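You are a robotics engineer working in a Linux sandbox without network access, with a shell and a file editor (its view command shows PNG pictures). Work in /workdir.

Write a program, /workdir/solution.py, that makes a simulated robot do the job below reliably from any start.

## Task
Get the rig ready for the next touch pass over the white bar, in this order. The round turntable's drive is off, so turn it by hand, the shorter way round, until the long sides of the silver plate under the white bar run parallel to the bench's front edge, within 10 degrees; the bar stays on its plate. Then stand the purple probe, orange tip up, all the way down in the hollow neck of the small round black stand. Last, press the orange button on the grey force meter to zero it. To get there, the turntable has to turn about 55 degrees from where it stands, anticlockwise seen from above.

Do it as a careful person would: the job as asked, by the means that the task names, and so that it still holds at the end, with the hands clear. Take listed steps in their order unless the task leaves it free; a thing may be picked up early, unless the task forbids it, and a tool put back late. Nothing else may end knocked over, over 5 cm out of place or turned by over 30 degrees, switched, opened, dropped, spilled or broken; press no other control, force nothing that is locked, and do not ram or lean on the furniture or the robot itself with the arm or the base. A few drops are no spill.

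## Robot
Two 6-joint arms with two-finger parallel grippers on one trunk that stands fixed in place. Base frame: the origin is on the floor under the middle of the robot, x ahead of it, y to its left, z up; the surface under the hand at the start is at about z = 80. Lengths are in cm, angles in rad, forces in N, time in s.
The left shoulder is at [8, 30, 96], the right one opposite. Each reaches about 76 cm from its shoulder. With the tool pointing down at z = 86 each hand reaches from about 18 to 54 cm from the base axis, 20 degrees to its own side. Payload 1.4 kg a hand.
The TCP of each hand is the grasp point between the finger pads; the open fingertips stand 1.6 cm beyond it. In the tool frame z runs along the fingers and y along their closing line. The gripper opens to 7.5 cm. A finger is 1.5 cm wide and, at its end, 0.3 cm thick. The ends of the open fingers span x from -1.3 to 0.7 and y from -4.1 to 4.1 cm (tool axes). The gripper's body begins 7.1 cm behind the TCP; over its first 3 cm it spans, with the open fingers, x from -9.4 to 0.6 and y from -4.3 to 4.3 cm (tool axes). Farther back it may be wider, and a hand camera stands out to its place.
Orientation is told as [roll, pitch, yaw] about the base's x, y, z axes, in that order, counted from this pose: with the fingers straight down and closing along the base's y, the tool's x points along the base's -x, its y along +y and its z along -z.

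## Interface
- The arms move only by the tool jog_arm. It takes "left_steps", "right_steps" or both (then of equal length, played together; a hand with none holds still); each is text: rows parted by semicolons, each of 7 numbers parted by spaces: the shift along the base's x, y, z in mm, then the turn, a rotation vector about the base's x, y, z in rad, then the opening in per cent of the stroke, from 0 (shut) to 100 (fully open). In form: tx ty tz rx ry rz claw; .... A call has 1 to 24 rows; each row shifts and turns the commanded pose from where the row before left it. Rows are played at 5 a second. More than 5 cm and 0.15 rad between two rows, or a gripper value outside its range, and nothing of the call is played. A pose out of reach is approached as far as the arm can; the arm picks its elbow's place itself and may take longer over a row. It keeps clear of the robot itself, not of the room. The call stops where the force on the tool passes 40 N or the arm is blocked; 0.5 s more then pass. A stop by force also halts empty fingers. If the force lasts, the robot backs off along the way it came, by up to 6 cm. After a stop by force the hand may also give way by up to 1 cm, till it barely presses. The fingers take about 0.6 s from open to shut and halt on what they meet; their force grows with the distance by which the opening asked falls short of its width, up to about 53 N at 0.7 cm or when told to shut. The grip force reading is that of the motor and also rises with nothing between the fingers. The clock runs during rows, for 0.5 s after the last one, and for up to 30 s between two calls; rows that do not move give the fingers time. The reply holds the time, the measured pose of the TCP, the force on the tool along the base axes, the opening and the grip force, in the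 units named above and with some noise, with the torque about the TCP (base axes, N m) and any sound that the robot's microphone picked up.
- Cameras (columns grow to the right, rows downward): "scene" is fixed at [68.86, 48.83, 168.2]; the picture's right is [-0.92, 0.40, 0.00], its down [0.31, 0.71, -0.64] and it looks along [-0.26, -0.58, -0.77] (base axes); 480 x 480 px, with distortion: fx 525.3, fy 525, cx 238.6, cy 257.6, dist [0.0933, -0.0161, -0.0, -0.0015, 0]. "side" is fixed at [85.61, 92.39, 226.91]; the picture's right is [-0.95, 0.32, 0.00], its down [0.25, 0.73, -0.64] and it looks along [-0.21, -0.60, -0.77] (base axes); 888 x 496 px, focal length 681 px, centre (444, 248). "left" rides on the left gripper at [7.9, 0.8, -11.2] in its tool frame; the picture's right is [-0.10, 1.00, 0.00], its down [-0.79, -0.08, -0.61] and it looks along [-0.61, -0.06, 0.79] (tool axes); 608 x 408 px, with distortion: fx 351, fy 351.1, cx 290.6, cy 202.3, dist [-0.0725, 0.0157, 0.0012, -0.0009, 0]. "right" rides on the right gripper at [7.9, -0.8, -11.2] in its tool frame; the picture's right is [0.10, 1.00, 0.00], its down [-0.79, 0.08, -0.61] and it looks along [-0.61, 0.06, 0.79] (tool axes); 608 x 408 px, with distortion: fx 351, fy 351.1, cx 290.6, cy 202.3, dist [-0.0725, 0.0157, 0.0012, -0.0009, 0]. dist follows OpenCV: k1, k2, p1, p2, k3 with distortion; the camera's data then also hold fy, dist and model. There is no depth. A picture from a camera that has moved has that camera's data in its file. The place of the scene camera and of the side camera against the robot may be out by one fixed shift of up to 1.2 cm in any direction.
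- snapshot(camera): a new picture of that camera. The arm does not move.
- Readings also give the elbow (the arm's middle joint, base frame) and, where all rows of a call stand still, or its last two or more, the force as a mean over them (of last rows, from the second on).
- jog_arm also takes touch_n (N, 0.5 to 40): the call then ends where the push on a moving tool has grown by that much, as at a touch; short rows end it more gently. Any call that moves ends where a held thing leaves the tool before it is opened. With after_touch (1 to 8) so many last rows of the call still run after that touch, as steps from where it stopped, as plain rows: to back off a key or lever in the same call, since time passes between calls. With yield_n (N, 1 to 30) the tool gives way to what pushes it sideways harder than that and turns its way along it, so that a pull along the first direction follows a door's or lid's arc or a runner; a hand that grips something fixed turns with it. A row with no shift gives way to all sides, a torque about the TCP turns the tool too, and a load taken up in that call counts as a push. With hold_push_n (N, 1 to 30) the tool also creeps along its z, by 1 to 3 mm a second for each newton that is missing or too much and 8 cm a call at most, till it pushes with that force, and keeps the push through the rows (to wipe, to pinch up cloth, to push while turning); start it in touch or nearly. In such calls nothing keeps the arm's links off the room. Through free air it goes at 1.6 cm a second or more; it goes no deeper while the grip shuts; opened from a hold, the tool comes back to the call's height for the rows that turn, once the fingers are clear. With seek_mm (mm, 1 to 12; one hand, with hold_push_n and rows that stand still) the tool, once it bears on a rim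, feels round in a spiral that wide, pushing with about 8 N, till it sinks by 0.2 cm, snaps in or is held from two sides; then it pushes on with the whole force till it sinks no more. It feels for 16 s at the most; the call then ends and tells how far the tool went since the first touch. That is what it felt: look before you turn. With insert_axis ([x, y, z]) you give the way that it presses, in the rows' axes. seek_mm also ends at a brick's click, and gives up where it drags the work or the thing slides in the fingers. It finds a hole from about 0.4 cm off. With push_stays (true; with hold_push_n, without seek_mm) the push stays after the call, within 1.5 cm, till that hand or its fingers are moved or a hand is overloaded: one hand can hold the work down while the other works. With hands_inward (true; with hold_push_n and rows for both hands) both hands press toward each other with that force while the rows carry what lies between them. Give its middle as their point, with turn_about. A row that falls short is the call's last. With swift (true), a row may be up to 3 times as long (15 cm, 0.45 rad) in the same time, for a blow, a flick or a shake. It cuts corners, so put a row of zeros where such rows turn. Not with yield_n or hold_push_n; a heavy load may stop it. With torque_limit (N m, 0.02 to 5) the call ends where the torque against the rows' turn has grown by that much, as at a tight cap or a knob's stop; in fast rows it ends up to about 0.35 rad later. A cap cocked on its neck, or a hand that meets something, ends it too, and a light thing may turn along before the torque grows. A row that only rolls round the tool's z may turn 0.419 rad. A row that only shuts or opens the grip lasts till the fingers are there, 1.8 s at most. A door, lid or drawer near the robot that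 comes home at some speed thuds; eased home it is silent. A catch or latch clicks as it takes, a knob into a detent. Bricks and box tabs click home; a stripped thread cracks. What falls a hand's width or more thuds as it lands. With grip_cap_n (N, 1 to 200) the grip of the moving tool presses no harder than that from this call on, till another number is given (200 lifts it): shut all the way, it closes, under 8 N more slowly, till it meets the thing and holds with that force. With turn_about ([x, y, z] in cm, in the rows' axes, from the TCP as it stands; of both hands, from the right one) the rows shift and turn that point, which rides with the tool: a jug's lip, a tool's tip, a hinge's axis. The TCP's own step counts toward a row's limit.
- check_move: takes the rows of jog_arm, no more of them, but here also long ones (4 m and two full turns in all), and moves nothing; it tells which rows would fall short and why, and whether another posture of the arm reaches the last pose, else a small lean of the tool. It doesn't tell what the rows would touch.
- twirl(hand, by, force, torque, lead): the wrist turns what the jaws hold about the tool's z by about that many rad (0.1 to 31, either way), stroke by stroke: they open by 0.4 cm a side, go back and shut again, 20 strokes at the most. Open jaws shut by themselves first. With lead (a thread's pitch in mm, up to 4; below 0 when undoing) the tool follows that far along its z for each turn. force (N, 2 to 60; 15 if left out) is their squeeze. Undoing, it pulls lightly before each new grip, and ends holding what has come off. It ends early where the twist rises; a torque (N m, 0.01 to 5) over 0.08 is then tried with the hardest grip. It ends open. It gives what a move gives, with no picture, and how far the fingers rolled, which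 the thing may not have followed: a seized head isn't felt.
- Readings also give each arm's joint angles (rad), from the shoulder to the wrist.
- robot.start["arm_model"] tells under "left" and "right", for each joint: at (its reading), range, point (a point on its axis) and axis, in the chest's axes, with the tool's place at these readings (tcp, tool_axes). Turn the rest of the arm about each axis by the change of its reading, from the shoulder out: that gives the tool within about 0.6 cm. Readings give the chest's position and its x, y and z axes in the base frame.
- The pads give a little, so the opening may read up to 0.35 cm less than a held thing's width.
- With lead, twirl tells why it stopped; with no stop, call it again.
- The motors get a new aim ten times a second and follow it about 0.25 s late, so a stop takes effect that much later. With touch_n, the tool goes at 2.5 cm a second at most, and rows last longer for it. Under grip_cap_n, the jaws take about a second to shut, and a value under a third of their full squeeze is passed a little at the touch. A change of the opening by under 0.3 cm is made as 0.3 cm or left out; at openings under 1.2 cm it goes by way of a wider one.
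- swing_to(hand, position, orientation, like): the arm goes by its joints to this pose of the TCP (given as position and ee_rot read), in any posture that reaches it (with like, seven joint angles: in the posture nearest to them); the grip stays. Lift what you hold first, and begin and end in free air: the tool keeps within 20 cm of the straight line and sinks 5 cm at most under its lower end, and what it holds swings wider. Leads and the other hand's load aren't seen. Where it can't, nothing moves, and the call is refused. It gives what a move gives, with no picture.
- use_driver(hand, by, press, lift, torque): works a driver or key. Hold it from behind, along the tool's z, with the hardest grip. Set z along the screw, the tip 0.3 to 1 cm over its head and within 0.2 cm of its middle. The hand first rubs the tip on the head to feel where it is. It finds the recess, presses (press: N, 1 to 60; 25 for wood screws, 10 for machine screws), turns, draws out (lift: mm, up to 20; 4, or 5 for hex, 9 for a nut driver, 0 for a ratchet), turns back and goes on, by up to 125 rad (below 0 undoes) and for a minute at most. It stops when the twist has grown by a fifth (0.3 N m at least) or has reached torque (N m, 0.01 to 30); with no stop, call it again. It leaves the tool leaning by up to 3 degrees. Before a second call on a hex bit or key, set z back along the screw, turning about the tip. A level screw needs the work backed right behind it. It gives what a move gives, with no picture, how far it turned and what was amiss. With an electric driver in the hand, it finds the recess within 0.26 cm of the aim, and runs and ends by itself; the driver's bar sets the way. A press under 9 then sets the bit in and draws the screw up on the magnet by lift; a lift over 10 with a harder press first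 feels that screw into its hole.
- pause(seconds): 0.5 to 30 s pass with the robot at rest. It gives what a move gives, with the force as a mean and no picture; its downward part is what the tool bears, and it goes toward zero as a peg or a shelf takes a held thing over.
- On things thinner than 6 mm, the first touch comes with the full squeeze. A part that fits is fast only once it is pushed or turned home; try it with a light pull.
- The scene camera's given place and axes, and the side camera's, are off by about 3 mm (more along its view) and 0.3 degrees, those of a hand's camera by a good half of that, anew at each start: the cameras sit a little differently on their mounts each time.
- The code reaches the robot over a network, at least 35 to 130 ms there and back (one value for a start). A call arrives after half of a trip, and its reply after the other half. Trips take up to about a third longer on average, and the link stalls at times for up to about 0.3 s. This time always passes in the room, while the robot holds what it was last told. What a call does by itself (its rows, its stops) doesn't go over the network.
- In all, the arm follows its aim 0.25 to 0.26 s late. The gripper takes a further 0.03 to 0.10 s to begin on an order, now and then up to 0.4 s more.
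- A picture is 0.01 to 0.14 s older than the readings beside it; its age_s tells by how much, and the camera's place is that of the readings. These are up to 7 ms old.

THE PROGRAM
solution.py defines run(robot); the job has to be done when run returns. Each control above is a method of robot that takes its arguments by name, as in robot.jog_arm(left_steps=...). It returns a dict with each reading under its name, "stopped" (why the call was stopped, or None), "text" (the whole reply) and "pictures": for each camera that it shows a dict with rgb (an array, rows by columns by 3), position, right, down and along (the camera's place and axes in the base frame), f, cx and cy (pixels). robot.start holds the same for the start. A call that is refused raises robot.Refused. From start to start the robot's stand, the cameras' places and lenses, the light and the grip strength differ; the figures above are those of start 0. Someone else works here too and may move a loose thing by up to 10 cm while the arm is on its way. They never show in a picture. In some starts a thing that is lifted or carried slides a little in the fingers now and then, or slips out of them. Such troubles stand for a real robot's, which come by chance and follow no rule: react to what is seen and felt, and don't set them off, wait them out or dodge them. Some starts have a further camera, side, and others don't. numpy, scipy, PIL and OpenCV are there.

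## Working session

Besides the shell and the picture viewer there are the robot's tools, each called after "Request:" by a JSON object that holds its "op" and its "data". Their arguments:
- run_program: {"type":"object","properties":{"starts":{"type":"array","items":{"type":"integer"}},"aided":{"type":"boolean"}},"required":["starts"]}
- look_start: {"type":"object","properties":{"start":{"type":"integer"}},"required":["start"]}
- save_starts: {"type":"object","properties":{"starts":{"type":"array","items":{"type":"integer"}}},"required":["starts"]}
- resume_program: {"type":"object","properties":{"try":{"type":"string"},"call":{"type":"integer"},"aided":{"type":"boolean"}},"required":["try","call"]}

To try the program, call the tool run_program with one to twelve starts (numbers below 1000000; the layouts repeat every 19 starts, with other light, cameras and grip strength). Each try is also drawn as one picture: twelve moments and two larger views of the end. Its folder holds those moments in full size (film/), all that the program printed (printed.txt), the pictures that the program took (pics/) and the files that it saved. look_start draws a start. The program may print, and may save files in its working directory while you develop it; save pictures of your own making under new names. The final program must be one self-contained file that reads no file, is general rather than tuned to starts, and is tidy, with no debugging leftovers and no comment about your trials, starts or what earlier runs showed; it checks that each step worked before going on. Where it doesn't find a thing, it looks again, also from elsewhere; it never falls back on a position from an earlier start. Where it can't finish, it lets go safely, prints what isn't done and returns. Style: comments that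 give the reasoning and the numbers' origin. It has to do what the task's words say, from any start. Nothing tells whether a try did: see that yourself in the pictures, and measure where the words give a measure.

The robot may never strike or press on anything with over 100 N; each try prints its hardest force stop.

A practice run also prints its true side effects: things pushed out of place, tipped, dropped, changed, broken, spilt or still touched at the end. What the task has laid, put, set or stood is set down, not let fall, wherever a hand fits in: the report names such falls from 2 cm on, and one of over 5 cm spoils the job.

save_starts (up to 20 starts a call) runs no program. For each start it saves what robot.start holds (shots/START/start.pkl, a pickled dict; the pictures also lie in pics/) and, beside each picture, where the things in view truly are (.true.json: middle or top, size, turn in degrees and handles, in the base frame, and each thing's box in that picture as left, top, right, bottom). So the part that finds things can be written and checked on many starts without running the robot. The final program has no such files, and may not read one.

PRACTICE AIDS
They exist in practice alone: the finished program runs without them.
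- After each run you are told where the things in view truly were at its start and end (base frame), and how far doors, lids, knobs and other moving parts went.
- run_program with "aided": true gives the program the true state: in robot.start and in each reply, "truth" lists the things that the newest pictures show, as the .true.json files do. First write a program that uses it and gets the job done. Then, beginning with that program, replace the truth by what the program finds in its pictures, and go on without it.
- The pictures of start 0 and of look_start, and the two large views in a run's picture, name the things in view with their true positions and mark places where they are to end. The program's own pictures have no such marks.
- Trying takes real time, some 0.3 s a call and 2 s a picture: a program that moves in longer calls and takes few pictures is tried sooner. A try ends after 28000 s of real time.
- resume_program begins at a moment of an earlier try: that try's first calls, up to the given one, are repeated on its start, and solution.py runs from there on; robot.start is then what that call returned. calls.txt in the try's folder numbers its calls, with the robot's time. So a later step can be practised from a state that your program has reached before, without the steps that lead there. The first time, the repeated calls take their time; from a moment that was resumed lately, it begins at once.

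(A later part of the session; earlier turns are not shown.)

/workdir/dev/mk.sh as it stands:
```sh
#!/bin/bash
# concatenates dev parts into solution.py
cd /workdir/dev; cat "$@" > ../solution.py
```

Request:
{"op": "run_program", "data": {"starts": [100,131,106,134], "aided": true}}

```text
start 100: the program ran to its end; ended at 452 s after 158 calls; force stops 0; side effects: none; picture: runs/035_start100/film.png
truly, at the start (base frame, cm): turntable middle [75.2, 9.7, 90.9], turned to 35.0 degrees (shut 0.0, open 90.0); touch probe middle [38.6, 20.0, 80.8], turned -90.0 degrees; probe stand well top [45.0, 0.0, 80.8], turned -90.0 degrees; tare button middle [62.5, -21.3, 85.2], slid to -0.0 (shut 0.0, open 0.4); rubber tip middle [32.1, 20.0, 80.8], turned -90.0 degrees; log button middle [58.7, -23.5, 85.2], slid to -0.0 (shut 0.0, open 0.4); plus jog button middle [59.2, 37.3, 85.6], slid to -0.0 (shut 0.0, open 0.4); unit dial middle [61.3, -30.3, 85.7], turned to -40.0 degrees (shut -40.0, open 40.0); minus jog button middle [59.2, 41.3, 85.6], slid to -0.0 (shut 0.0, open 0.4); 20 g test weight middle [59.0, -41.3, 81.9], turned -90.0 degrees; clear button middle [62.5, -25.7, 85.2], slid to -0.0 (shut 0.0, open 0.4); 50 g test weight middle [59.0, -44.1, 82.2], turned -90.0 degrees; stop knob middle [64.3, 34.9, 87.9], slid to 0.0 (shut 0.0, open 0.8); sweep button middle [59.2, 45.7, 85.6], slid to -0.0 (shut 0.0, open 0.4); meter switch middle [61.3, -16.7, 85.7], turned to 60.0 degrees (shut 0.0, open 60.0); weight block middle [59.0, -46.9, 80.8], turned -90.0 degrees
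truly, at the end (base frame, cm): turntable middle [75.4, 10.0, 90.9], turned to 84.7 degrees (shut 0.0, open 90.0); touch probe middle [38.6, 20.0, 80.8], turned -90.0 degrees; probe stand well top [45.0, 0.0, 80.8], turned -90.0 degrees; tare button middle [62.5, -21.3, 85.2], slid to -0.0 (shut 0.0, open 0.4); minus jog button middle [59.2, 41.3, 85.6], slid to -0.0 (shut 0.0, open 0.4); sweep button middle [59.2, 45.7, 85.6], slid to -0.0 (shut 0.0, open 0.4); plus jog button middle [59.2, 37.3, 85.6], slid to -0.0 (shut 0.0, open 0.4); home button middle [59.2, 49.7, 85.6], slid to -0.0 (shut 0.0, open 0.4); rubber tip middle [32.1, 20.0, 80.8], turned -90.0 degrees; go button middle [59.2, 53.7, 85.6], slid to -0.0 (shut 0.0, open 0.4); 50 g test weight middle [59.0, -44.1, 82.2], turned -90.0 degrees; 100 g test weight middle [59.0, -47.5, 82.6], turned -90.0 degrees; 20 g test weight middle [59.0, -41.3, 81.9], turned -90.0 degrees; 200 g test weight middle [59.0, -51.5, 83.1], turned -90.0 degrees; weight block middle [59.0, -46.9, 80.8], turned -90.0 degrees; speed dial middle [63.9, 47.3, 86.1], turned to 40.0 degrees (shut -40.0, open 40.0)
truly, parts that move: turntable turns from 0 (shut) to 90 (open) degrees: 35 at the start, 30.3 to 84.7 on the way, 84.7 at the end; tare button slides from 0 (shut) to 4 (open) mm: -0 at the start, -0 to -0 on the way, -0 at the end; log button slides from 0 (shut) to 4 (open) mm: -0 at the start, -0 to -0 on the way, -0 at the end; plus jog button slides from 0 (shut) to 4 (open) mm: -0 at the start, -0 to -0 on the way, -0 at the end; unit dial turns from -40 (shut) to 40 (open) degrees: -40 at the start, -40 to -40 on the way, -40 at the end; minus jog button slides from 0 (shut) to 4 (open) mm: -0 at the start, -0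 to -0 on the way, -0 at the end; clear button slides from 0 (shut) to 4 (open) mm: -0 at the start, -0 to -0 on the way, -0 at the end; stop knob slides from 0 (shut) to 8 (open) mm: 0 at the start, 0 to 0 on the way, 0 at the end
Not done: turn the turntable, stand the probe, zero the meter, confirm that all still holds (the plate is still 7 degrees off).

start 131: the program ran to its end; ended at 141 s after 105 calls; force stops 0; side effects: none; picture: runs/035_start131/film.png
truly, at the start (base frame, cm): turntable middle [75.2, 4.7, 90.9], turned to 35.0 degrees (shut 0.0, open 90.0); touch probe middle [38.6, 15.0, 80.8], turned -90.0 degrees; probe stand well top [45.0, -5.0, 80.8], turned -90.0 degrees; tare button middle [62.5, -26.3, 85.2], slid to -0.0 (shut 0.0, open 0.4); rubber tip middle [32.1, 15.0, 80.8], turned -90.0 degrees; log button middle [58.7, -28.5, 85.2], slid to -0.0 (shut 0.0, open 0.4); plus jog button middle [59.2, 32.3, 85.6], slid to -0.0 (shut 0.0, open 0.4); minus jog button middle [59.2, 36.3, 85.6], slid to -0.0 (shut 0.0, open 0.4); unit dial middle [61.3, -35.3, 85.7], turned to -40.0 degrees (shut -40.0, open 40.0); sweep button middle [59.2, 40.7, 85.6], slid to -0.0 (shut 0.0, open 0.4); clear button middle [62.5, -30.7, 85.2], slid to -0.0 (shut 0.0, open 0.4); meter switch middle [61.3, -21.7, 85.7], turned to 60.0 degrees (shut 0.0, open 60.0); stop knob middle [64.3, 29.9, 87.9], slid to 0.0 (shut 0.0, open 0.8); home button middle [59.2, 44.7, 85.6], slid to -0.0 (shut 0.0, open 0.4); 20 g test weight middle [59.0, -46.3, 81.9], turned -90.0 degrees; probe stand middle [45.0, -5.0, 82.7], turned -90.0 degrees
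truly, at the end (base frame, cm): turntable middle [75.4, 5.0, 90.9], turned to 91.3 degrees (shut 0.0, open 90.0); touch probe middle [45.3, -6.5, 87.2], turned -159.0 degrees; probe stand well top [45.2, -6.5, 80.8], turned -91.0 degrees; tare button middle [62.5, -26.3, 85.2], slid to -0.0 (shut 0.0, open 0.4); home button middle [59.2, 44.7, 85.6], slid to -0.0 (shut 0.0, open 0.4); sweep button middle [59.2, 40.7, 85.6], slid to -0.0 (shut 0.0, open 0.4); go button middle [59.2, 48.7, 85.6], slid to -0.0 (shut 0.0, open 0.4); minus jog button middle [59.2, 36.3, 85.6], slid to -0.0 (shut 0.0, open 0.4); 20 g test weight middle [59.0, -46.3, 81.9], turned -90.0 degrees; plus jog button middle [59.2, 32.3, 85.6], slid to -0.0 (shut 0.0, open 0.4); 50 g test weight middle [59.0, -49.1, 82.2], turned -90.0 degrees; 100 g test weight middle [59.0, -52.5, 82.6], turned -90.0 degrees; unit dial middle [61.3, -35.3, 85.7], turned to -40.0 degrees (shut -40.0, open 40.0); weight block middle [59.0, -51.9, 80.8], turned -90.0 degrees; log button middle [58.7, -28.5, 85.2], slid to -0.0 (shut 0.0, open 0.4); 200 g test weight middle [59.0, -56.5, 83.1], turned -90.0 degrees
truly, parts that move: turntable turns from 0 (shut) to 90 (open) degrees: 35 at the start, 32 to 91.3 on the way, 91.3 at the end; tare button slides from 0 (shut) to 4 (open) mm: -0 at the start, -0 to -0 on the way, -0 at the end; log button slides from 0 (shut) to 4 (open) mm: -0 at the start, -0 to -0 on the way, -0 at the end; plus jog button slides from 0 (shut) to 4 (open) mm: -0 at the start, -0 to -0 on the way, -0 at the end; minus jog button slides from 0 (shut) to 4 (open) mm: -0 at the start, -0 to -0 on the way, -0 at the end; unit dial turns from -40 (shut) to 40 (open) degrees: -40 at the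 start, -40 to -40 on the way, -40 at the end; sweep button slides from 0 (shut) to 4 (open) mm: -0 at the start, -0 to -0 on the way, -0 at the end; clear button slides from 0 (shut) to 4 (open) mm: -0 at the start, -0 to -0 on the way, -0 at the end
Not done: zero the meter, confirm that all still holds (the orange button is out of reach).

start 106: the program ran to its end; ended at 139 s after 107 calls; force stops 0; side effects: none; picture: runs/035_start106/film.png
truly, at the start (base frame, cm): turntable middle [75.2, 4.7, 90.9], turned to 35.0 degrees (shut 0.0, open 90.0); touch probe middle [38.6, 15.0, 80.8], turned -90.0 degrees; probe stand well top [45.0, -5.0, 80.8], turned -90.0 degrees; tare button middle [62.5, -26.3, 85.2], slid to -0.0 (shut 0.0, open 0.4); rubber tip middle [32.1, 15.0, 80.8], turned -90.0 degrees; log button middle [58.7, -28.5, 85.2], slid to -0.0 (shut 0.0, open 0.4); plus jog button middle [59.2, 32.3, 85.6], slid to -0.0 (shut 0.0, open 0.4); minus jog button middle [59.2, 36.3, 85.6], slid to -0.0 (shut 0.0, open 0.4); sweep button middle [59.2, 40.7, 85.6], slid to -0.0 (shut 0.0, open 0.4); unit dial middle [61.3, -35.3, 85.7], turned to -40.0 degrees (shut -40.0, open 40.0); clear button middle [62.5, -30.7, 85.2], slid to -0.0 (shut 0.0, open 0.4); meter switch middle [61.3, -21.7, 85.7], turned to 60.0 degrees (shut 0.0, open 60.0); home button middle [59.2, 44.7, 85.6], slid to -0.0 (shut 0.0, open 0.4); stop knob middle [64.3, 29.9, 87.9], slid to 0.0 (shut 0.0, open 0.8); 20 g test weight middle [59.0, -46.3, 81.9], turned -90.0 degrees; probe stand middle [45.0, -5.0, 82.7], turned -90.0 degrees
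truly, at the end (base frame, cm): turntable middle [75.4, 5.0, 90.9], turned to 93.1 degrees (shut 0.0, open 90.0); touch probe middle [45.2, -5.3, 87.2], turned -162.0 degrees; probe stand well top [45.2, -5.4, 80.8], turned -91.0 degrees; tare button middle [62.5, -26.3, 85.2], slid to -0.0 (shut 0.0, open 0.4); home button middle [59.2, 44.7, 85.6], slid to -0.0 (shut 0.0, open 0.4); sweep button middle [59.2, 40.7, 85.6], slid to -0.0 (shut 0.0, open 0.4); go button middle [59.2, 48.7, 85.6], slid to -0.0 (shut 0.0, open 0.4); minus jog button middle [59.2, 36.3, 85.6], slid to -0.0 (shut 0.0, open 0.4); 20 g test weight middle [59.0, -46.3, 81.9], turned -90.0 degrees; 50 g test weight middle [59.0, -49.1, 82.2], turned -90.0 degrees; plus jog button middle [59.2, 32.3, 85.6], slid to -0.0 (shut 0.0, open 0.4); unit dial middle [61.3, -35.3, 85.7], turned to -40.0 degrees (shut -40.0, open 40.0); 100 g test weight middle [59.0, -52.5, 82.6], turned -90.0 degrees; log button middle [58.7, -28.5, 85.2], slid to -0.0 (shut 0.0, open 0.4); weight block middle [59.0, -51.9, 80.8], turned -90.0 degrees; 200 g test weight middle [59.0, -56.5, 83.1], turned -90.0 degrees
truly, parts that move: turntable turns from 0 (shut) to 90 (open) degrees: 35 at the start, 31.5 to 93.1 on the way, 93.1 at the end; tare button slides from 0 (shut) to 4 (open) mm: -0 at the start, -0 to 4 on the way, -0 at the end; log button slides from 0 (shut) to 4 (open) mm: -0 at the start, -0 to -0 on the way, -0 at the end; plus jog button slides from 0 (shut) to 4 (open) mm: -0 at the start, -0 to -0 on the way, -0 at the end; minus jog button slides from 0 (shut) to 4 (open) mm: -0 at the start, -0 to -0 on the way, -0 at the end; sweep button slides from 0 (shut) to 4 (open) mm: -0 at the start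, -0 to -0 on the way, -0 at the end; unit dial turns from -40 (shut) to 40 (open) degrees: -40 at the start, -40 to -40 on the way, -40 at the end; clear button slides from 0 (shut) to 4 (open) mm: -0 at the start, -0 to -0 on the way, -0 at the end
Done: plate parallel to the front edge, probe in its stand, meter zeroed.

start 134: the program ran to its end; ended at 145 s after 114 calls; force stops 0; side effects: none; picture: runs/035_start134/film.png
truly, at the start (base frame, cm): turntable middle [75.2, 9.7, 90.9], turned to 35.0 degrees (shut 0.0, open 90.0); touch probe middle [38.6, 20.0, 80.8], turned -90.0 degrees; probe stand well top [45.0, 0.0, 80.8], turned -90.0 degrees; tare button middle [62.5, -21.3, 85.2], slid to -0.0 (shut 0.0, open 0.4); rubber tip middle [32.1, 20.0, 80.8], turned -90.0 degrees; log button middle [58.7, -23.5, 85.2], slid to -0.0 (shut 0.0, open 0.4); plus jog button middle [59.2, 37.3, 85.6], slid to -0.0 (shut 0.0, open 0.4); unit dial middle [61.3, -30.3, 85.7], turned to -40.0 degrees (shut -40.0, open 40.0); minus jog button middle [59.2, 41.3, 85.6], slid to -0.0 (shut 0.0, open 0.4); 20 g test weight middle [59.0, -41.3, 81.9], turned -90.0 degrees; clear button middle [62.5, -25.7, 85.2], slid to -0.0 (shut 0.0, open 0.4); 50 g test weight middle [59.0, -44.1, 82.2], turned -90.0 degrees; stop knob middle [64.3, 34.9, 87.9], slid to 0.0 (shut 0.0, open 0.8); sweep button middle [59.2, 45.7, 85.6], slid to -0.0 (shut 0.0, open 0.4); meter switch middle [61.3, -16.7, 85.7], turned to 60.0 degrees (shut 0.0, open 60.0); weight block middle [59.0, -46.9, 80.8], turned -90.0 degrees
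truly, at the end (base frame, cm): turntable middle [75.4, 10.0, 90.9], turned to 92.7 degrees (shut 0.0, open 90.0); touch probe middle [45.3, 0.2, 87.2], turned 130.0 degrees; probe stand well top [45.2, 0.2, 80.8], turned -89.0 degrees; tare button middle [62.5, -21.3, 85.2], slid to -0.0 (shut 0.0, open 0.4); minus jog button middle [59.2, 41.3, 85.6], slid to -0.0 (shut 0.0, open 0.4); sweep button middle [59.2, 45.7, 85.6], slid to -0.0 (shut 0.0, open 0.4); plus jog button middle [59.2, 37.3, 85.6], slid to -0.0 (shut 0.0, open 0.4); 50 g test weight middle [59.0, -44.1, 82.2], turned -90.0 degrees; home button middle [59.2, 49.7, 85.6], slid to -0.0 (shut 0.0, open 0.4); 20 g test weight middle [59.0, -41.3, 81.9], turned -90.0 degrees; 100 g test weight middle [59.0, -47.5, 82.6], turned -90.0 degrees; 200 g test weight middle [59.0, -51.5, 83.1], turned -90.0 degrees; weight block middle [59.0, -46.9, 80.8], turned -90.0 degrees; go button middle [59.2, 53.7, 85.6], slid to -0.0 (shut 0.0, open 0.4); unit dial middle [61.3, -30.3, 85.7], turned to -40.0 degrees (shut -40.0, open 40.0); speed dial middle [63.9, 47.3, 86.1], turned to 40.0 degrees (shut -40.0, open 40.0)
truly, parts that move: turntable turns from 0 (shut) to 90 (open) degrees: 35 at the start, 30.9 to 92.7 on the way, 92.7 at the end; tare button slides from 0 (shut) to 4 (open) mm: -0 at the start, -0 to 4 on the way, -0 at the end; log button slides from 0 (shut) to 4 (open) mm: -0 at the start, -0 to -0 on the way, -0 at the end; plus jog button slides from 0 (shut) to 4 (open) mm: -0 at the start, -0 to -0 on the way, -0 at the end; unit dial turns from -40 (shut) to 40 (open) degrees: -40 at the start, -40 to -40 on the way, -40 at the end; minus jog button slides from 0 (shut) to 4 (open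) mm: -0 at the start, -0 to -0 on the way, -0 at the end; clear button slides from 0 (shut) to 4 (open) mm: -0 at the start, -0 to -0 on the way, -0 at the end; stop knob slides from 0 (shut) to 8 (open) mm: 0 at the start, 0 to 0 on the way, 0 at the end
Done: plate parallel to the front edge, probe in its stand, meter zeroed.
```

```bash
cd /workdir; ls; wc -l src/*.py; cat src/mk.sh; cat runs/035_start131/log.txt | head -80
```

```text
dev
kin0.py
pics
runs
shots
solution.py
src
start0
summ.py
v
   66 src/harness.py
  102 src/p1_base.py
  159 src/p2_shapes.py
  151 src/p3_view.py
  175 src/p4_find.py
  221 src/p5_arm.py
  192 src/p6_room.py
  117 src/p7_turn.py
  268 src/p8_probe.py
   74 src/p9_run.py
 1525 total
#!/bin/bash
# mk.sh [dev|extra files]: builds solution.py; with arguments those files are appended (development only)
cd /workdir/src; cat p[0-9]*.py "$@" > ../solution.py; python -m py_compile ../solution.py && rm -rf ../__pycache__ && wc -l ../solution.py
    find_table 000_scene: [74.26  5.5  90.69] z[ 0. -0.  1.] x35.1 [66/71 48/67] 4.0s
    find_stand 000_scene: [43.92 -4.75 79.99] z[0. 0. 1.] x-0.0 [64/72 29/72] 4.1s
    find_front_edge 000_scene: 1.579522973054868 [] 0.4s
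  1 t8 r travel.park          n10 d[ -5.81 -13.01   9.57] -> [ 34.1  -43.21  97.98] w7.5 butt [45.  15.  80.8] tilt 90 dir 180
  2 t11 l face.travel          n14 d[ 19.54 -18.82  14.18] -> [ 59.13  11.11 103.04] w7.5 st [45.0, -5.0]
    find_table_near 003_left: [75.06  4.52 90.3 ] z[0.01 0.01 1.  ] x34.3 [68/77 26/53] 0.6s
    learn l off [-0.6  0.4  0.4] -> [75.21  4.52 90.65]
  4 t14 l drag_disc.travel     n7  d[ 8.28  1.76 -5.26] -> [67.37 12.44 98.51] w7.5 ang 35.0
  5 t16 l drag_disc.grip       n4  d[0. 0. 0.] -> [67.42 12.47 98.37] w0.0 ang 35.0
  6 t17 l drag_disc.settle     n4  d[ 2.77 -0.67 -3.37] -> [69.73 11.87 94.79] w0.0 ang 35.0
  7 t18 l drag_disc.lower      n1  d[ 0.48 -0.07 -0.6 ] -> [70.34 11.82 94.08] w0.0 ang 35.0
  8 t19 l drag_disc.lower      n1  d[-0.13 -0.02 -0.6 ] -> [70.6  11.77 94.23] w0.0 ang 35.0
  9 t19 l drag_disc.lower      n1  d[-0.42  0.03 -0.6 ] -> [70.1  11.87 92.56] w0.0 ang 35.0
 10 t20 l drag_disc.lower      n1  d[ 0.12 -0.07 -0.6 ] -> [70.21 11.87 92.47] w0.0 ang 34.9
 11 t21 l drag_disc.lower      n1  d[-0.01 -0.07 -0.6 ] -> [70.3  11.69 92.41] w0.0 ang 34.6
 12 t22 l drag_disc.lower      n1  d[-0.12  0.11 -0.6 ] -> [70.57 11.78 92.35] w0.0 ang 32.8
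 13 t22 l drag_disc.lower      n1  d[-0.41  0.02 -0.6 ] -> [70.72 11.86 92.29] w0.0 ang 32.0
 14 t23 l drag_disc.lower      n1  d[-0.6  -0.04 -0.6 ] -> [70.54 11.68 92.26] w0.0 ang 32.4
 15 t26 l turn_table.drag_disc n11 d[-3.04 -2.8  -0.  ] -> [67.88  9.54 92.22] w0.0 ang 51.4
    find_turned_table 016_scene: [74.25  5.42 90.8 ] z[0. 0. 1.] x51.3 [70/74 41/77] 0.4s
 17 t29 l turn_table.drag_disc n11 d[-1.55 -3.83 -0.  ] -> [66.02  5.8  92.18] w0.0 ang 73.2
    find_turned_table 018_scene: [74.2   5.36 90.9 ] z[0. 0. 1.] x73.3 [71/77 29/74] 0.4s
 19 t32 l turn_table.drag_disc n6  d[ 0.09 -2.38 -0.  ] -> [65.78  3.42 92.22] w0.0 ang 84.0
    find_turned_table 020_scene: [74.25  5.37 90.9 ] z[0. 0. 1.] x84.1 [71/75 35/74] 0.6s
 21 t33 l turn_table.drag_disc n2  d[ 0.2  -0.87 -0.  ] -> [65.94  2.51 92.24] w0.0 ang 88.7
    find_turned_table 022_scene: [74.26  5.35 90.92] z[-0.  0.  1.] x88.5 [69/75 32/77] 0.5s
 23 t35 l turn_table.drag_disc n1  d[ 0.08 -0.27 -0.  ] -> [65.99  2.23 92.2 ] w0.0 ang 90.3
    find_turned_table 024_scene: [74.26  5.35 90.92] z[-0.  0.  1.] x89.8 [64/75 30/77] 0.5s
 25 t36 l rise.relax           n3  d[ 1.47 -0.15  2.71] -> [66.48  1.77 92.65] w0.0 st [45.0, -5.0]
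 26 t38 l drag_disc.rise       n2  d[0.   0.   1.55] -> [66.42  1.89 93.4 ] w0.0 ang 91.3
 27 t38 l drag_disc.rise       n1  d[0.  0.  0.8] -> [66.43  1.79 94.11] w0.0 ang 91.3
 28 t40 l turn_table.drag_disc n5  d[-3.76  1.36  5.  ] -> [62.98  3.08 99.04] w0.0 ang 91.3
    find_turned_table 029_scene: [74.25  5.41 90.83] z[-0.  0.  1.] x90.7 [64/75 34/77] 0.4s
    find_stand 029_scene: [43.93 -4.74 79.97] z[0. 0. 1.] x-0.0 [66/72 32/72] 2.0s
    find_lying_probe 029_scene: [43.58 15.56 80.65] z[-1.    0.01 -0.  ] x179.4 [54/61] 0.0s
 30 t48 l travel.park          n24 d[-28.95  39.75  -0.86] -> [33.81 42.9  98.35] w0.0
 31 t52 r pick_up.travel       n14 d[10.32 26.98 -4.22] -> [ 44.18 -16.    93.97] w7.5 butt [45.  15.  80.8] tilt 90 dir 180 st [45.0, -5.0]
 32 t56 r pick_up.travel       n17 d[-17.53  31.91  -6.14] -> [26.66 15.72 88.13] w7.5 butt [45.  15.  80.8] tilt 90 dir 180 st [45.0, -5.0]
 33 t57 r pick_up.grip         n4  d[0. 0. 0.] -> [26.66 15.82 88.08] w4.0 butt [45.  15.  80.8] tilt 90 dir 180 st [45.0, -5.0]
    find_lying_probe 034_right: [44.17 15.8  81.53] z[-1.    0.02  0.01] x1.7 [59/61 59/61] 0.2s
    learn r off [-0.2 -0.8 -0. ] -> [44.39 15.97 81.9 ]
 35 t59 r pick_up.settle       n6  d[ 6.81  0.15 -3.6 ] -> [33.52 15.99 84.72] w4.0 butt [45.  15.  80.8] tilt 90 dir 180 st [45.0, -5.0]
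    find_lying_probe 036_right: [44.53 15.74 81.97] z[-1.    0.02 -0.01] x-177.0 [53/61 53/61] 0.3s
    learn r off [-0.1 -0.4 -0. ] -> [44.48 15.66 81.84]
 37 t61 r pick_up.settle       n3  d[ 3.08 -0.08 -0.6 ] -> [36.66 15.82 84.05] w4.0 butt [45.  15.  80.8] tilt 90 dir 180 st [45.0, -5.0]
 38 t62 r pick_up.lower        n1  d[-0.09  0.   -0.5 ] -> [36.73 16.15 83.94] w4.0 butt [45.  15.  80.8] tilt 90 dir 180 st [45.0, -5.0]
 39 t62 r pick_up.lower        n1  d[-0.17 -0.34 -0.5 ] -> [36.49 15.72 82.89] w4.0 butt [45.  15.  80.8] tilt 90 dir 180 st [45.0, -5.0]
 40 t63 r pick_up.lower        n1  d[ 0.08  0.1  -0.5 ] -> [36.59 15.79 82.64] w4.0 butt [45.  15.  80.8] tilt 90 dir 180 st [45.0, -5.0]
 41 t64 r pick_up.lower        n1  d[-0.02  0.03 -0.5 ] -> [36.64 15.95 82.58] w4.0 butt [45.  15.  80.8] tilt 90 dir 180 st [45.0, -5.0]
 42 t65 r pick_up.relax        n1  d[0.05 0.05 0.35] -> [36.64 15.96 82.59] w4.0 butt [45.  15.  80.8] tilt 90 dir 180 st [45.0, -5.0]
 43 t66 r pick_up.grip         n4  d[0. 0. 0.] -> [36.7  16.11 82.65] w1.5 butt [45.  15.2 80.8] tilt 90 dir 180 st [45.0, -5.0]
 44 t67 r rise.relax           n1  d[0.05 0.05 0.35] -> [36.7  16.08 82.67] w1.5 butt [45.  15.2 80.8] tilt 90 dir 180 st [45.0, -5.0]
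 45 t69 r pick_up.rise         n4  d[0.   0.   3.98] -> [36.54 15.62 85.1 ] w0.0 butt [44.7 14.8 80.8] tilt 90 dir -178 st [45.0, -5.0] STOP stopped in row 4 (right hand): the held thing left the tool; the commanded pose is now the measured one
    find_stand 046_scene: [43.92 -4.75 79.98] z[0. 0. 1.] x-0.0 [67/72 27/72] 2.0s
    find_lying_probe 046_scene: [43.26 15.29 80.6 ] z[-1.   -0.01 -0.  ] x-179.6 [54/61] 0.0s
 47 t73 r pick_up.travel       n7  d[-10.07  -0.59   2.43] -> [26.37 15.14 86.79] w0.0 butt [44.7 14.8 80.8] tilt 90 dir -178 st [45.0, -5.0]
 48 t75 r pick_up.grip         n4  d[0. 0. 0.] -> [26.44 15.09 86.84] w4.0 butt [44.7 14.8 80.8] tilt 90 dir -178 st [45.0, -5.0]
    find_lying_probe 049_right: [44.11 15.47 81.77] z[-1. -0.  0.] x4.2 [60/61 60/61] 0.2s
    learn r off [-0.1 -0.7 -0. ] -> [44.17 15.52 81.88]
 50 t77 r pick_up.settle       n6  d[ 6.95  0.39 -2.27] -> [33.25 15.44 85.7 ] w4.0 butt [44.7 14.8 80.8] tilt 90 dir -178 st [45.0, -5.0]
 51 t78 r pick_up.settle       n2  d[ 0.15  0.09 -1.01] -> [33.53 15.79 85.05] w4.0 butt [44.7 14.8 80.8] tilt 90 dir -178 st [45.0, -5.0]
    find_lying_probe 052_right: [44.18 15.39 81.87] z[-1.  0. -0.] x154.2 [56/61 55/61] 0.3s
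    learn r off [-0.1 -0.5 -0. ] -> [44.16 15.36 81.82]
 53 t80 r pick_up.settle       n3  d[ 2.75 -0.37 -1.  ] -> [36.15 14.96 83.65] w4.0 butt [44.7 14.8 80.8] tilt 90 dir -178 st [45.0, -5.0]
 54 t80 r pick_up.settle       n1  d[0.12 0.43 0.49] -> [36.48 15.63 84.14] w4.0 butt [44.7 14.8 80.8] tilt 90 dir -178 st [45.0, -5.0]
 55 t81 r pick_up.settle       n1  d[-0.22 -0.25 -0.01] -> [36.34 15.44 83.95] w4.0 butt [44.7 14.8 80.8] tilt 90 dir -178 st [45.0, -5.0]
 56 t82 r pick_up.lower        n1  d[-0.07 -0.06 -0.5 ] -> [36.18 15.32 83.42] w4.0 butt [44.7 14.8 80.8] tilt 90 dir -178 st [45.0, -5.0]
 57 t83 r pick_up.lower        n1  d[ 0.09  0.08 -0.5 ] -> [36.24 15.45 83.31] w4.0 butt [44.7 14.8 80.8] tilt 90 dir -178 st [45.0, -5.0]
 58 t83 r pick_up.lower        n1  d[ 0.02 -0.07 -0.5 ] -> [36.26 15.42 82.93] w4.0 butt [44.7 14.8 80.8] tilt 90 dir -178 st [45.0, -5.0]
 59 t84 r pick_up.lower        n1  d[ 0.   -0.04 -0.5 ] -> [36.28 15.37 82.64] w4.0 butt [44.7 14.8 80.8] tilt 90 dir -178 st [45.0, -5.0]
 60 t85 r pick_up.lower        n1  d[-0.02  0.01 -0.5 ] -> [36.29 15.38 82.61] w4.0 butt [44.7 14.8 80.8] tilt 90 dir -178 st [45.0, -5.0]
 61 t86 r pick_up.relax        n1  d[ 0.02 -0.    0.34] -> [36.28 15.38 82.62] w4.0 butt [44.7 14.8 80.8] tilt 90 dir -178 st [45.0, -5.0]
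 62 t87 r pick_up.grip         n4  d[0. 0. 0.] -> [36.23 15.45 82.53] w1.5 butt [44.7 14.8 80.8] tilt 90 dir -178 st [45.0, -5.0]
 63 t88 r rise.relax           n1  d[ 0.02 -0.    0.34] -> [36.26 15.43 82.58] w1.5 butt [44.7 14.8 80.8] tilt 90 dir -178 st [45.0, -5.0]
 64 t90 r pick_up.rise         n4  d[0.   0.   3.95] -> [35.99 14.8  84.35] w1.5 butt [44.3 14.  82.2] tilt 88 dir -179 st [45.0, -5.0]
 65 t91 r pick_up.rise         n3  d[0.   0.   2.18] -> [36.05 14.9  86.51] w1.5 butt [44.4 14.1 84.4] tilt 88 dir -179 st [45.0, -5.0]
    find_held_probe 066_right: [-5.34 -0.15  5.91] z[ 0.75  0.   -0.66] x-0.0 [43/61 43/61] 0.5s
 67 t96 r approach_stand.travel n19 d[  0.67 -20.7   10.3 ] -> [37.15 -5.48 97.6 ] w1.5 butt [37.68 -9.32 89.83] tilt 33 dir 101 st [45.0, -5.0]
    find_held_probe 068_right: [-5.33 -0.15  5.94] z[ 0.75  0.   -0.66] x-0.0 [49/61] 0.0s
    find_stand 068_right: [45.14 -4.59 80.73] z[-0.01 -0.02  1.  ] x-0.0 [168/216 168/216] 1.7s
```

```bash
cd /workdir; cat src/p1_base.py src/p2_shapes.py src/p3_view.py
```

```text
"""Ready the touch rig: turn the turntable, stand the probe, zero the meter.

Things are found by fitting their outlines to a picture. The fixed cameras give
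the rough places; the hand that does the work then looks for itself, because its
readings are some degrees off but its camera and its fingers err together.
Lengths are in cm and angles in rad, in the robot's base frame.
"""
import itertools
from collections import namedtuple

import cv2
import numpy as np
from scipy.ndimage import map_coordinates, maximum_filter
from scipy.spatial.transform import Rotation

X, Y, Z = np.eye(3)
rad = np.radians
Pose = namedtuple("Pose", "at axes")


class Failed(Exception):
    """A step that cannot be finished; the text says why."""


# ---------------------------------------------------------------- geometry

def length(v):
    return np.linalg.norm(v, axis=-1)


def unit(v):
    return v / (length(v)[..., None] + 1e-12)


def flat(v):
    return v * (X + Y)


def turn(vector):
    return Rotation.from_rotvec(vector).as_matrix()


def about(axis, angle):
    """The rotation about one of the base's axes, given by its index."""
    c, s = np.cos(angle), np.sin(angle)
    i, j = (axis + 1) % 3, (axis + 2) % 3
    matrix = np.eye(3)
    matrix[i, i], matrix[i, j], matrix[j, i], matrix[j, j] = c, -s, s, c
    return matrix


def turn_between(a, b):
    """The rotation vector that takes axes a to axes b."""
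    return Rotation.from_matrix(b @ a.T).as_rotvec()


def heading(v):
    return np.arctan2(v[..., 1], v[..., 0])


def toward(angle):
    return np.stack([np.cos(angle), np.sin(angle), np.zeros_like(angle)], -1)


def wrap(angle, period=2 * np.pi):
    return (angle + period / 2) % period - period / 2


def axes_along(z, x):
    """Axes with the given z, and their x as near to the given one as may be."""
    y = unit(np.cross(z, x))
    return np.column_stack([np.cross(y, unit(z)), y, unit(z)])


def shifted(pose, by):
    return Pose(pose.at + by, pose.axes)


def compose(frame, pose):
    """A pose given in a frame, told in that frame's parent."""
    return Pose(frame.at + frame.axes @ pose.at, frame.axes @ pose.axes)


def relative(frame, pose):
    """A pose told in a frame's own axes."""
    return Pose((pose.at - frame.at) @ frame.axes, frame.axes.T @ pose.axes)


def hand_for(held, thing):
    """The pose of a hand that has what it holds at the given pose."""
    axes = thing.axes @ held.axes.T
    return Pose(thing.at - axes @ held.at, axes)


def grid(*ticks):
    return np.stack(np.meshgrid(*ticks, indexing="ij"), -1).astype(float)


def span(half, step):
    return np.arange(-int(half / step), int(half / step) + 1) * step


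# ---------------------------------------------------------------- the things
# Sizes of the rig's parts, from outlines fitted to close pictures.

BENCH = 80.0  # height of the bench top, as the task gives it
DISC_TOP, DISC_RADIUS = BENCH + 11.0, 10.4
PLATE_HALF = (6.0, 3.35)  # half length and half width of the plate and the bar's slab
PLATE_SHIFT = 2.2  # the plate lies this far to one side of the disc's middle
PLATE_LOW, SLAB_TOP, RIDGE_TOP = 2.5, 4.1, 5.95  # over the disc
RIDGE_HALF = (5.2, 0.7)
PROBE_LENGTH, PROBE_RADIUS = 14.0, 0.8
PURPLE_END, TIP_START = 9.25, 11.95  # from the probe's butt
BODY_RADIUS, TIP_RADIUS = 0.71, 0.79  # as they look: colours fade just inside the true edge
# Gripped here it hangs nearly balanced, and the fingers stay 1 cm over the stand's neck.
GRIP_POINT = 7.3
STAND_RADIUS, BRIM_TOP, NECK_FOOT = 3.4, 0.95, 1.4
NECK_RADIUS, MOUTH_RADIUS, STAND_TOP, WELL_FLOOR = 1.32, 0.93, 5.5, 0.8
WELL_DEPTH = STAND_TOP - WELL_FLOOR
BUTTON_TOP, BUTTON_RADIUS, BUTTON_HEIGHT = BENCH + 5.6, 0.85, 0.5

UPRIGHT, LYING = [0, 1], [2]  # which of a thing's own axes are level
GREY, CREAM, PURPLE, ORANGE = range(4)  # layers of a picture


class Outline:
    """The edges of a thing as seen from `eye`, all in the thing's own frame.

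    Each edge point has a normal, square to the line of sight, a picture layer
    and a sign: 1 where the layer rises outward, -1 where it falls, 0 for either.
    """

    def __init__(self, eye):
        self.eye = eye
        self.parts = []

    def add(self, points, tangent, outward, layer, sign):
        normals = unit(np.cross(tangent, points - self.eye))
        normals *= np.where(np.sum(normals * outward, -1, keepdims=True) < 0, -1, 1)
        self.parts.append((points, normals, np.full(len(points), layer), np.full(len(points), sign)))

    def arc(self, z, radius, first, last, count, layer, sign):
        """Part of a circle round the z axis; 0 degrees faces the eye."""
        out = toward(heading(self.eye) + rad(np.linspace(first, last, count)))
        self.add(radius * out + z * Z, np.cross(Z, out), out, layer, sign)

    def flanks(self, low, high, radius, count, layer, sign):
        """The two lines where the sight grazes a cylinder round the z axis."""
        graze = np.arccos(radius / max(length(flat(self.eye)), radius))
        for side in (1, -1):
            out = toward(heading(self.eye) + side * graze)
            self.add(radius * out + np.linspace(low, high, count)[:, None] * Z, Z, out, layer, sign)

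    def end(self, z, facing, radius, count, layer, sign):
        """The half of a cylinder's end that stands against the background."""
        middle = 180 if (self.eye[2] - z) * facing > 0 else 0
        self.arc(z, radius, middle - 70, middle + 70, count, layer, sign)

    def dome(self, z, radius, count, layer, sign):
        sight = unit(self.eye - z * Z)
        across = unit(np.cross(sight, Z))
        angle = rad(np.linspace(-80, 80, count))[:, None]
        out = np.cross(across, sight) * np.cos(angle) + across * np.sin(angle)
        self.add(z * Z + radius * out, np.cross(sight, out), out, layer, sign)

    def block(self, box, neighbour, layer, sign):
        """A box's silhouette, without the parts that overlap a neighbouring box."""
        middle, half = box
        for axis, a, b in itertools.product(range(3), (1, -1), (1, -1)):
            along, first, second = np.roll(np.eye(3), -axis, 0) * [[1], [a], [b]]
            edge = middle + (first + second) * half
            if ((self.eye - edge) @ first > 0) != ((self.eye - edge) @ second > 0):
                count = int(np.ceil(1.6 * half[axis]))
                points = edge + ((np.arange(count) * 2 + 1) / count - 1)[:, None] * along * half
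                points = points[~pierces(points, self.eye - points, neighbour)]
                self.add(points, along, first + second, layer, sign)

    def arrays(self):
        return [np.concatenate(part) for part in zip(*self.parts)]


def pierces(points, directions, box):
    """Whether the endless lines through the points pass through a box."""
    middle, half = box
    cuts = [(middle + side * (half + 0.02) - points) / (directions + 1e-9) for side in (1, -1)]
    return np.minimum(*cuts).max(-1) < np.maximum(*cuts).min(-1)


def table_shape(eye):
    """Origin in the middle of the disc's top, x along the plate, y to the bare half."""
    shape = Outline(eye)
    slab, ridge = ((np.array([0, -PLATE_SHIFT, (low + top) / 2]), np.array([*half, (top - low) / 2]))
                   for half, low, top in ((PLATE_HALF, PLATE_LOW, SLAB_TOP), (RIDGE_HALF, SLAB_TOP, RIDGE_TOP)))
    shape.block(slab, ridge, CREAM, -1)
    shape.block(ridge, slab, CREAM, -1)
    # The ridge's shaded flank still shows where glare turns the disc as white as the bar.
    near = Y if eye[1] > -PLATE_SHIFT else -Y
    crest = ridge[0] + (np.linspace(-0.85, 0.85, 8)[:, None] * X + near + Z) * ridge[1]
    shape.add(crest, X, near, GREY, 0)
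    shape.arc(0, DISC_RADIUS, -120, 120, 30, GREY, 0)
    return shape.arrays()


def stand_shape(eye):
    """Origin in the middle of the foot. Walls are darker than what lies around them."""
    shape = Outline(eye)
    n = 18 if length(eye) < 45 else 6  # a point every two pixels or so
    shape.arc(0, STAND_RADIUS, -65, 65, 2 * n, GREY, 1)
    shape.arc(BRIM_TOP, STAND_RADIUS, -65, 65, 2 * n, GREY, -1)
    shape.arc(BRIM_TOP, STAND_RADIUS, 85, 140, n, GREY, 0)
    shape.arc(BRIM_TOP, STAND_RADIUS, -140, -85, n, GREY, 0)
    shape.arc(NECK_FOOT, NECK_RADIUS, -70, 70, n, GREY, 1)
    shape.flanks(NECK_FOOT + 0.3, STAND_TOP - 0.6, NECK_RADIUS, n, GREY, 1)
    shape.arc(STAND_TOP, MOUTH_RADIUS, -170, 170, 3 * n, GREY, 1)
    return shape.arrays()


def mouth_shape(eye):
    """The stand from right above. Its flanks are left out: the fingers' edges would pass for them."""
    shape = Outline(eye)
    shape.arc(0, STAND_RADIUS, -65, 65, 36, GREY, 1)
    shape.arc(BRIM_TOP, STAND_RADIUS, -65, 65, 36, GREY, -1)
    shape.arc(BRIM_TOP, STAND_RADIUS, 85, 275, 52, GREY, 0)
    shape.arc(NECK_FOOT, NECK_RADIUS, -70, 70, 18, GREY, 1)
    shape.arc(STAND_TOP, MOUTH_RADIUS, -170, 170, 54, GREY, 1)
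    return shape.arrays()


def neck_shape(eye):
    """What shows of the stand between the fingers while the probe fills its mouth."""
    shape = Outline(eye)
    shape.arc(BRIM_TOP, STAND_RADIUS, -45, 45, 31, GREY, -1)
    shape.arc(NECK_FOOT, NECK_RADIUS, -60, 60, 21, GREY, 1)
    return shape.arrays()


def probe_shape(eye, sunk=0):
    """Origin in the butt, z toward the orange tip; the first `sunk` cm are hidden."""
    shape = Outline(eye)
    shape.flanks(sunk + 0.4, PURPLE_END - 0.3, BODY_RADIUS, 14, PURPLE, -1)
    if not sunk:
        shape.end(0, -1, BODY_RADIUS, 9, PURPLE, -1)
    shape.end(TIP_START, -1, TIP_RADIUS, 7, ORANGE, -1)
    shape.flanks(TIP_START + 0.2, PROBE_LENGTH - TIP_RADIUS, TIP_RADIUS, 4, ORANGE, -1)
    shape.dome(PROBE_LENGTH - TIP_RADIUS, TIP_RADIUS, 9, ORANGE, -1)
    return shape.arrays()


def seated_probe_shape(eye):
    return probe_shape(eye, sunk=WELL_DEPTH)


def button_shape(eye):
    """Origin in the middle of the button's top."""
    shape = Outline(eye)
    shape.end(0, 1, BUTTON_RADIUS, 12, ORANGE, -1)
    shape.end(-BUTTON_HEIGHT, -1, BUTTON_RADIUS, 12, ORANGE, -1)
    shape.flanks(-0.8 * BUTTON_HEIGHT, -0.2 * BUTTON_HEIGHT, BUTTON_RADIUS, 3, ORANGE, -1)
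    return shape.arrays()


# ---------------------------------------------------------------- pictures

Match = namedtuple("Match", "pose hits seen total")  # edge points found, in view, in all


def camera_pose(picture):
    u, _, vt = np.linalg.svd(np.column_stack([picture[k] for k in ("right", "down", "along")]))
    return Pose(np.array(picture["position"], float), u @ vt)  # the given axes are rounded, so square them up


class View:
    """One picture and its camera."""

    def __init__(self, picture, camera, on_hand):
        self.eye, self.axes = camera
        self.on_hand = on_hand
        self.focal = np.array([picture["f"], picture.get("fy", picture["f"])], float)
        self.centre = np.array([picture["cx"], picture["cy"]], float)
        self.dist = np.array(picture.get("dist", np.zeros(5)), float)
        self.rgb = cv2.GaussianBlur(np.asarray(picture["rgb"], np.float32), (0, 0), 0.7)
        r, g, b = np.moveaxis(self.rgb, -1, 0)
        # Logarithms give edges in the shade as much weight as bright ones.
        grey = 60 * np.log((r + g + b) / 3 + 8)
        purple = 120 * np.log(((r + b) / 2 + 20) / (g + 20))
        self.layers = np.stack([grey, grey + 0.6 * (r - b), purple, r - b])
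        self.clear = np.zeros(r.shape, np.uint8)
        self.clear[3:-3, 3:-3] = 1

    def hide(self, points):
        """Leave out what lies behind the hull of these points."""
        cv2.fillConvexPoly(self.clear, cv2.convexHull(np.round(self.project(points)).astype(np.int32)), 0)

    def project(self, points):
        local = (points - self.eye) @ self.axes
        depth = np.maximum(local[..., 2], 1e-3)
        # Far outside the picture the lens model means nothing, so hold it there.
        x, y = (np.clip(local[..., i] / depth, -1.6, 1.6) for i in (0, 1))
        k1, k2, p1, p2, k3 = self.dist
        r2 = x * x + y * y
        gain = 1 + r2 * (k1 + r2 * (k2 + r2 * k3))
        bent = np.stack([x * gain + 2 * p1 * x * y + p2 * (r2 + 2 * x * x),
                         y * gain + 2 * p2 * x * y + p1 * (r2 + 2 * y * y)], -1)
        return bent * self.focal + self.centre

    def ray(self, pixels):
        matrix = np.vstack([np.column_stack([np.diag(self.focal), self.centre]), Z])
        plain = cv2.undistortPoints(np.reshape(pixels, (-1, 1, 2)).astype(float), matrix, self.dist)
        rays = np.column_stack([plain[:, 0], np.ones(len(plain))]) @ self.axes.T
        return unit(rays).reshape(np.shape(pixels)[:-1] + (3,))

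    def at_height(self, pixels, z):
        rays = self.ray(pixels)
        return self.eye + rays * ((z - self.eye[2]) / np.minimum(rays[..., 2:], -1e-3))

    def shows(self, points):
        u, v = np.moveaxis(np.round(self.project(points)).astype(int), -1, 0)
        rows, columns = self.clear.shape
        return self.clear[np.clip(v, 0, rows - 1), np.clip(u, 0, columns - 1)] > 0

    def sample(self, points, layers):
        u, v = np.moveaxis(self.project(points), -1, 0)
        return map_coordinates(self.layers, [layers + 0 * u, v, u], order=1, mode="nearest")

    def edges(self, shape, pose):
        """A shape's outline in the base frame; the normals are one pixel long."""
        points, normals, layers, signs = shape((self.eye - pose.at) @ pose.axes)
        points = pose.at + points @ pose.axes.T
        pixel = np.maximum((points - self.eye) @ self.axes[:, 2:], 1) / self.focal[0]
        return points, normals @ pose.axes.T * pixel, layers, signs

    def pixel(self, at):
        """The size in cm of a pixel at that place."""
        return length(at - self.eye) / self.focal[0]

    def sweep(self, shape, places, axes, reach, enough):
        """How well a shape fits at each place: 1 where each edge steps by `enough`.

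        The picture is read `reach` cm to either side of each edge.
        """
        scores = np.zeros(places.shape[:-1])
        if not scores.size:
            return scores
        # An outline hardly changes within a few degrees of view, so share it.
        cell = 0.25 * length(places - self.eye).min()
        cells = np.round(places / cell) @ [1e4, 1e2, 1]
        for index in np.unique(cells):
            group = places[cells == index]
            anchor = group.mean(0)
            edges = self.edges(shape, Pose(anchor, axes))
            points, normals, layers, signs = (part[::len(part) // 100 + 1] for part in edges)
            points = points + (group - anchor)[:, None]
            normals = normals * max(1.3, reach / self.pixel(anchor))
            step = self.sample(points + normals, layers) - self.sample(points - normals, layers)
            # An edge of either sign also answers to grain, so it starts from below zero.
            vote = np.where(signs == 0, np.abs(step) / enough - 0.3, step * signs / enough)
            scores[cells == index] = np.mean(np.clip(vote, -1, 1) * self.shows(points), -1)
        return scores

    def fit(self, shape, guess, slack, reach):
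        """Pull a shape's outline onto the picture's edges.

        `slack` says how far the guess may be out, along and about the base's
        axes. Edges are sought within `reach` cm at first, then ever nearer.
        """
        pose, stiffness = guess, np.asarray(slack, float) ** -2
        for width in np.geomspace(np.clip(reach / self.pixel(guess.at), 3, 20), 2.5, 7):
            points, normals, layers, signs = self.edges(shape, pose)
            offset, strength = self.nearest_edges(points, normals, layers, signs, width)
            seen = self.shows(points)
            trust = np.clip((strength - 3) / 6, 0, 1) * seen  # grain makes steps of about 3
            slope = normals / np.sum(normals ** 2, -1, keepdims=True)
            slope = np.column_stack([slope, np.cross(points - pose.at, slope)])
            pull = stiffness * np.r_[guess.at - pose.at, turn_between(pose.axes, guess.axes)]
            move = np.zeros(6)
            for scale in np.maximum(width / np.arange(1, 6), 0.6):
                weight = trust / (1 + ((offset - slope @ move) / scale) ** 2) ** 2 / max(0.7, width / 4) ** 2
                move = np.linalg.solve(slope.T @ (weight[:, None] * slope) + np.diag(stiffness),
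                                       slope.T @ (weight * offset) + pull)
            pose = Pose(pose.at + move[:3], turn(move[3:]) @ pose.axes)
        hits = (trust > 0.3) & (np.abs(offset - slope @ move) < 1)
        return Match(pose, hits.sum(), seen.sum(), len(seen))

    def nearest_edges(self, points, normals, layers, signs, width):
        """Offset in pixels and height of the best step along each normal."""
        ticks = span(width + 1, 0.5)
        along = np.cross(unit(points - self.eye), normals)
        line = points[:, None] + ticks[:, None] * normals[:, None]
        profile = np.mean([self.sample(line + k * along[:, None], layers[:, None]) for k in (-1.5, 0, 1.5)], 0)
        step, ticks = profile[:, 4:] - profile[:, :-4], ticks[2:-2]
        step = np.where(signs[:, None] == 0, np.abs(step), step * signs[:, None])
        best = np.argmax(step * (1 - 0.4 * (ticks / width) ** 2), 1)
        inner = np.clip(best, 1, len(ticks) - 2)
        a, b, c = (step[np.arange(len(step)), inner + k] for k in (-1, 0, 1))
        between = np.clip(0.5 * (a - c) / np.minimum(a - 2 * b + c, -1e-6), -1, 1)
        return ticks[inner] + 0.5 * between, np.where(best == inner, b, 0)

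    def patches(self, hue_from, hue_to, saturation):
        """The pixel sets of one colour, largest first; hues are in degrees."""
        hue, sat, value = np.moveaxis(cv2.cvtColor(self.rgb, cv2.COLOR_RGB2HSV), -1, 0)
        mask = (hue > hue_from) & (hue < hue_to) & (sat > saturation) & (sat * value > 18) & (self.clear > 0)
        count, labels, stats, _ = cv2.connectedComponentsWithStats(mask.astype(np.uint8))
        order = sorted(range(1, count), key=lambda i: -stats[i, cv2.CC_STAT_AREA])
        return [np.argwhere(labels == i)[:, ::-1] for i in order[:25] if stats[i, cv2.CC_STAT_AREA] >= 6]


def peaks(scores, count):
    """Indices of the highest local maxima."""
    tops = np.argwhere(scores == maximum_filter(scores, 5))
    return [tuple(i) for i in tops[np.argsort(-scores[tuple(tops.T)])[:count]]]
```

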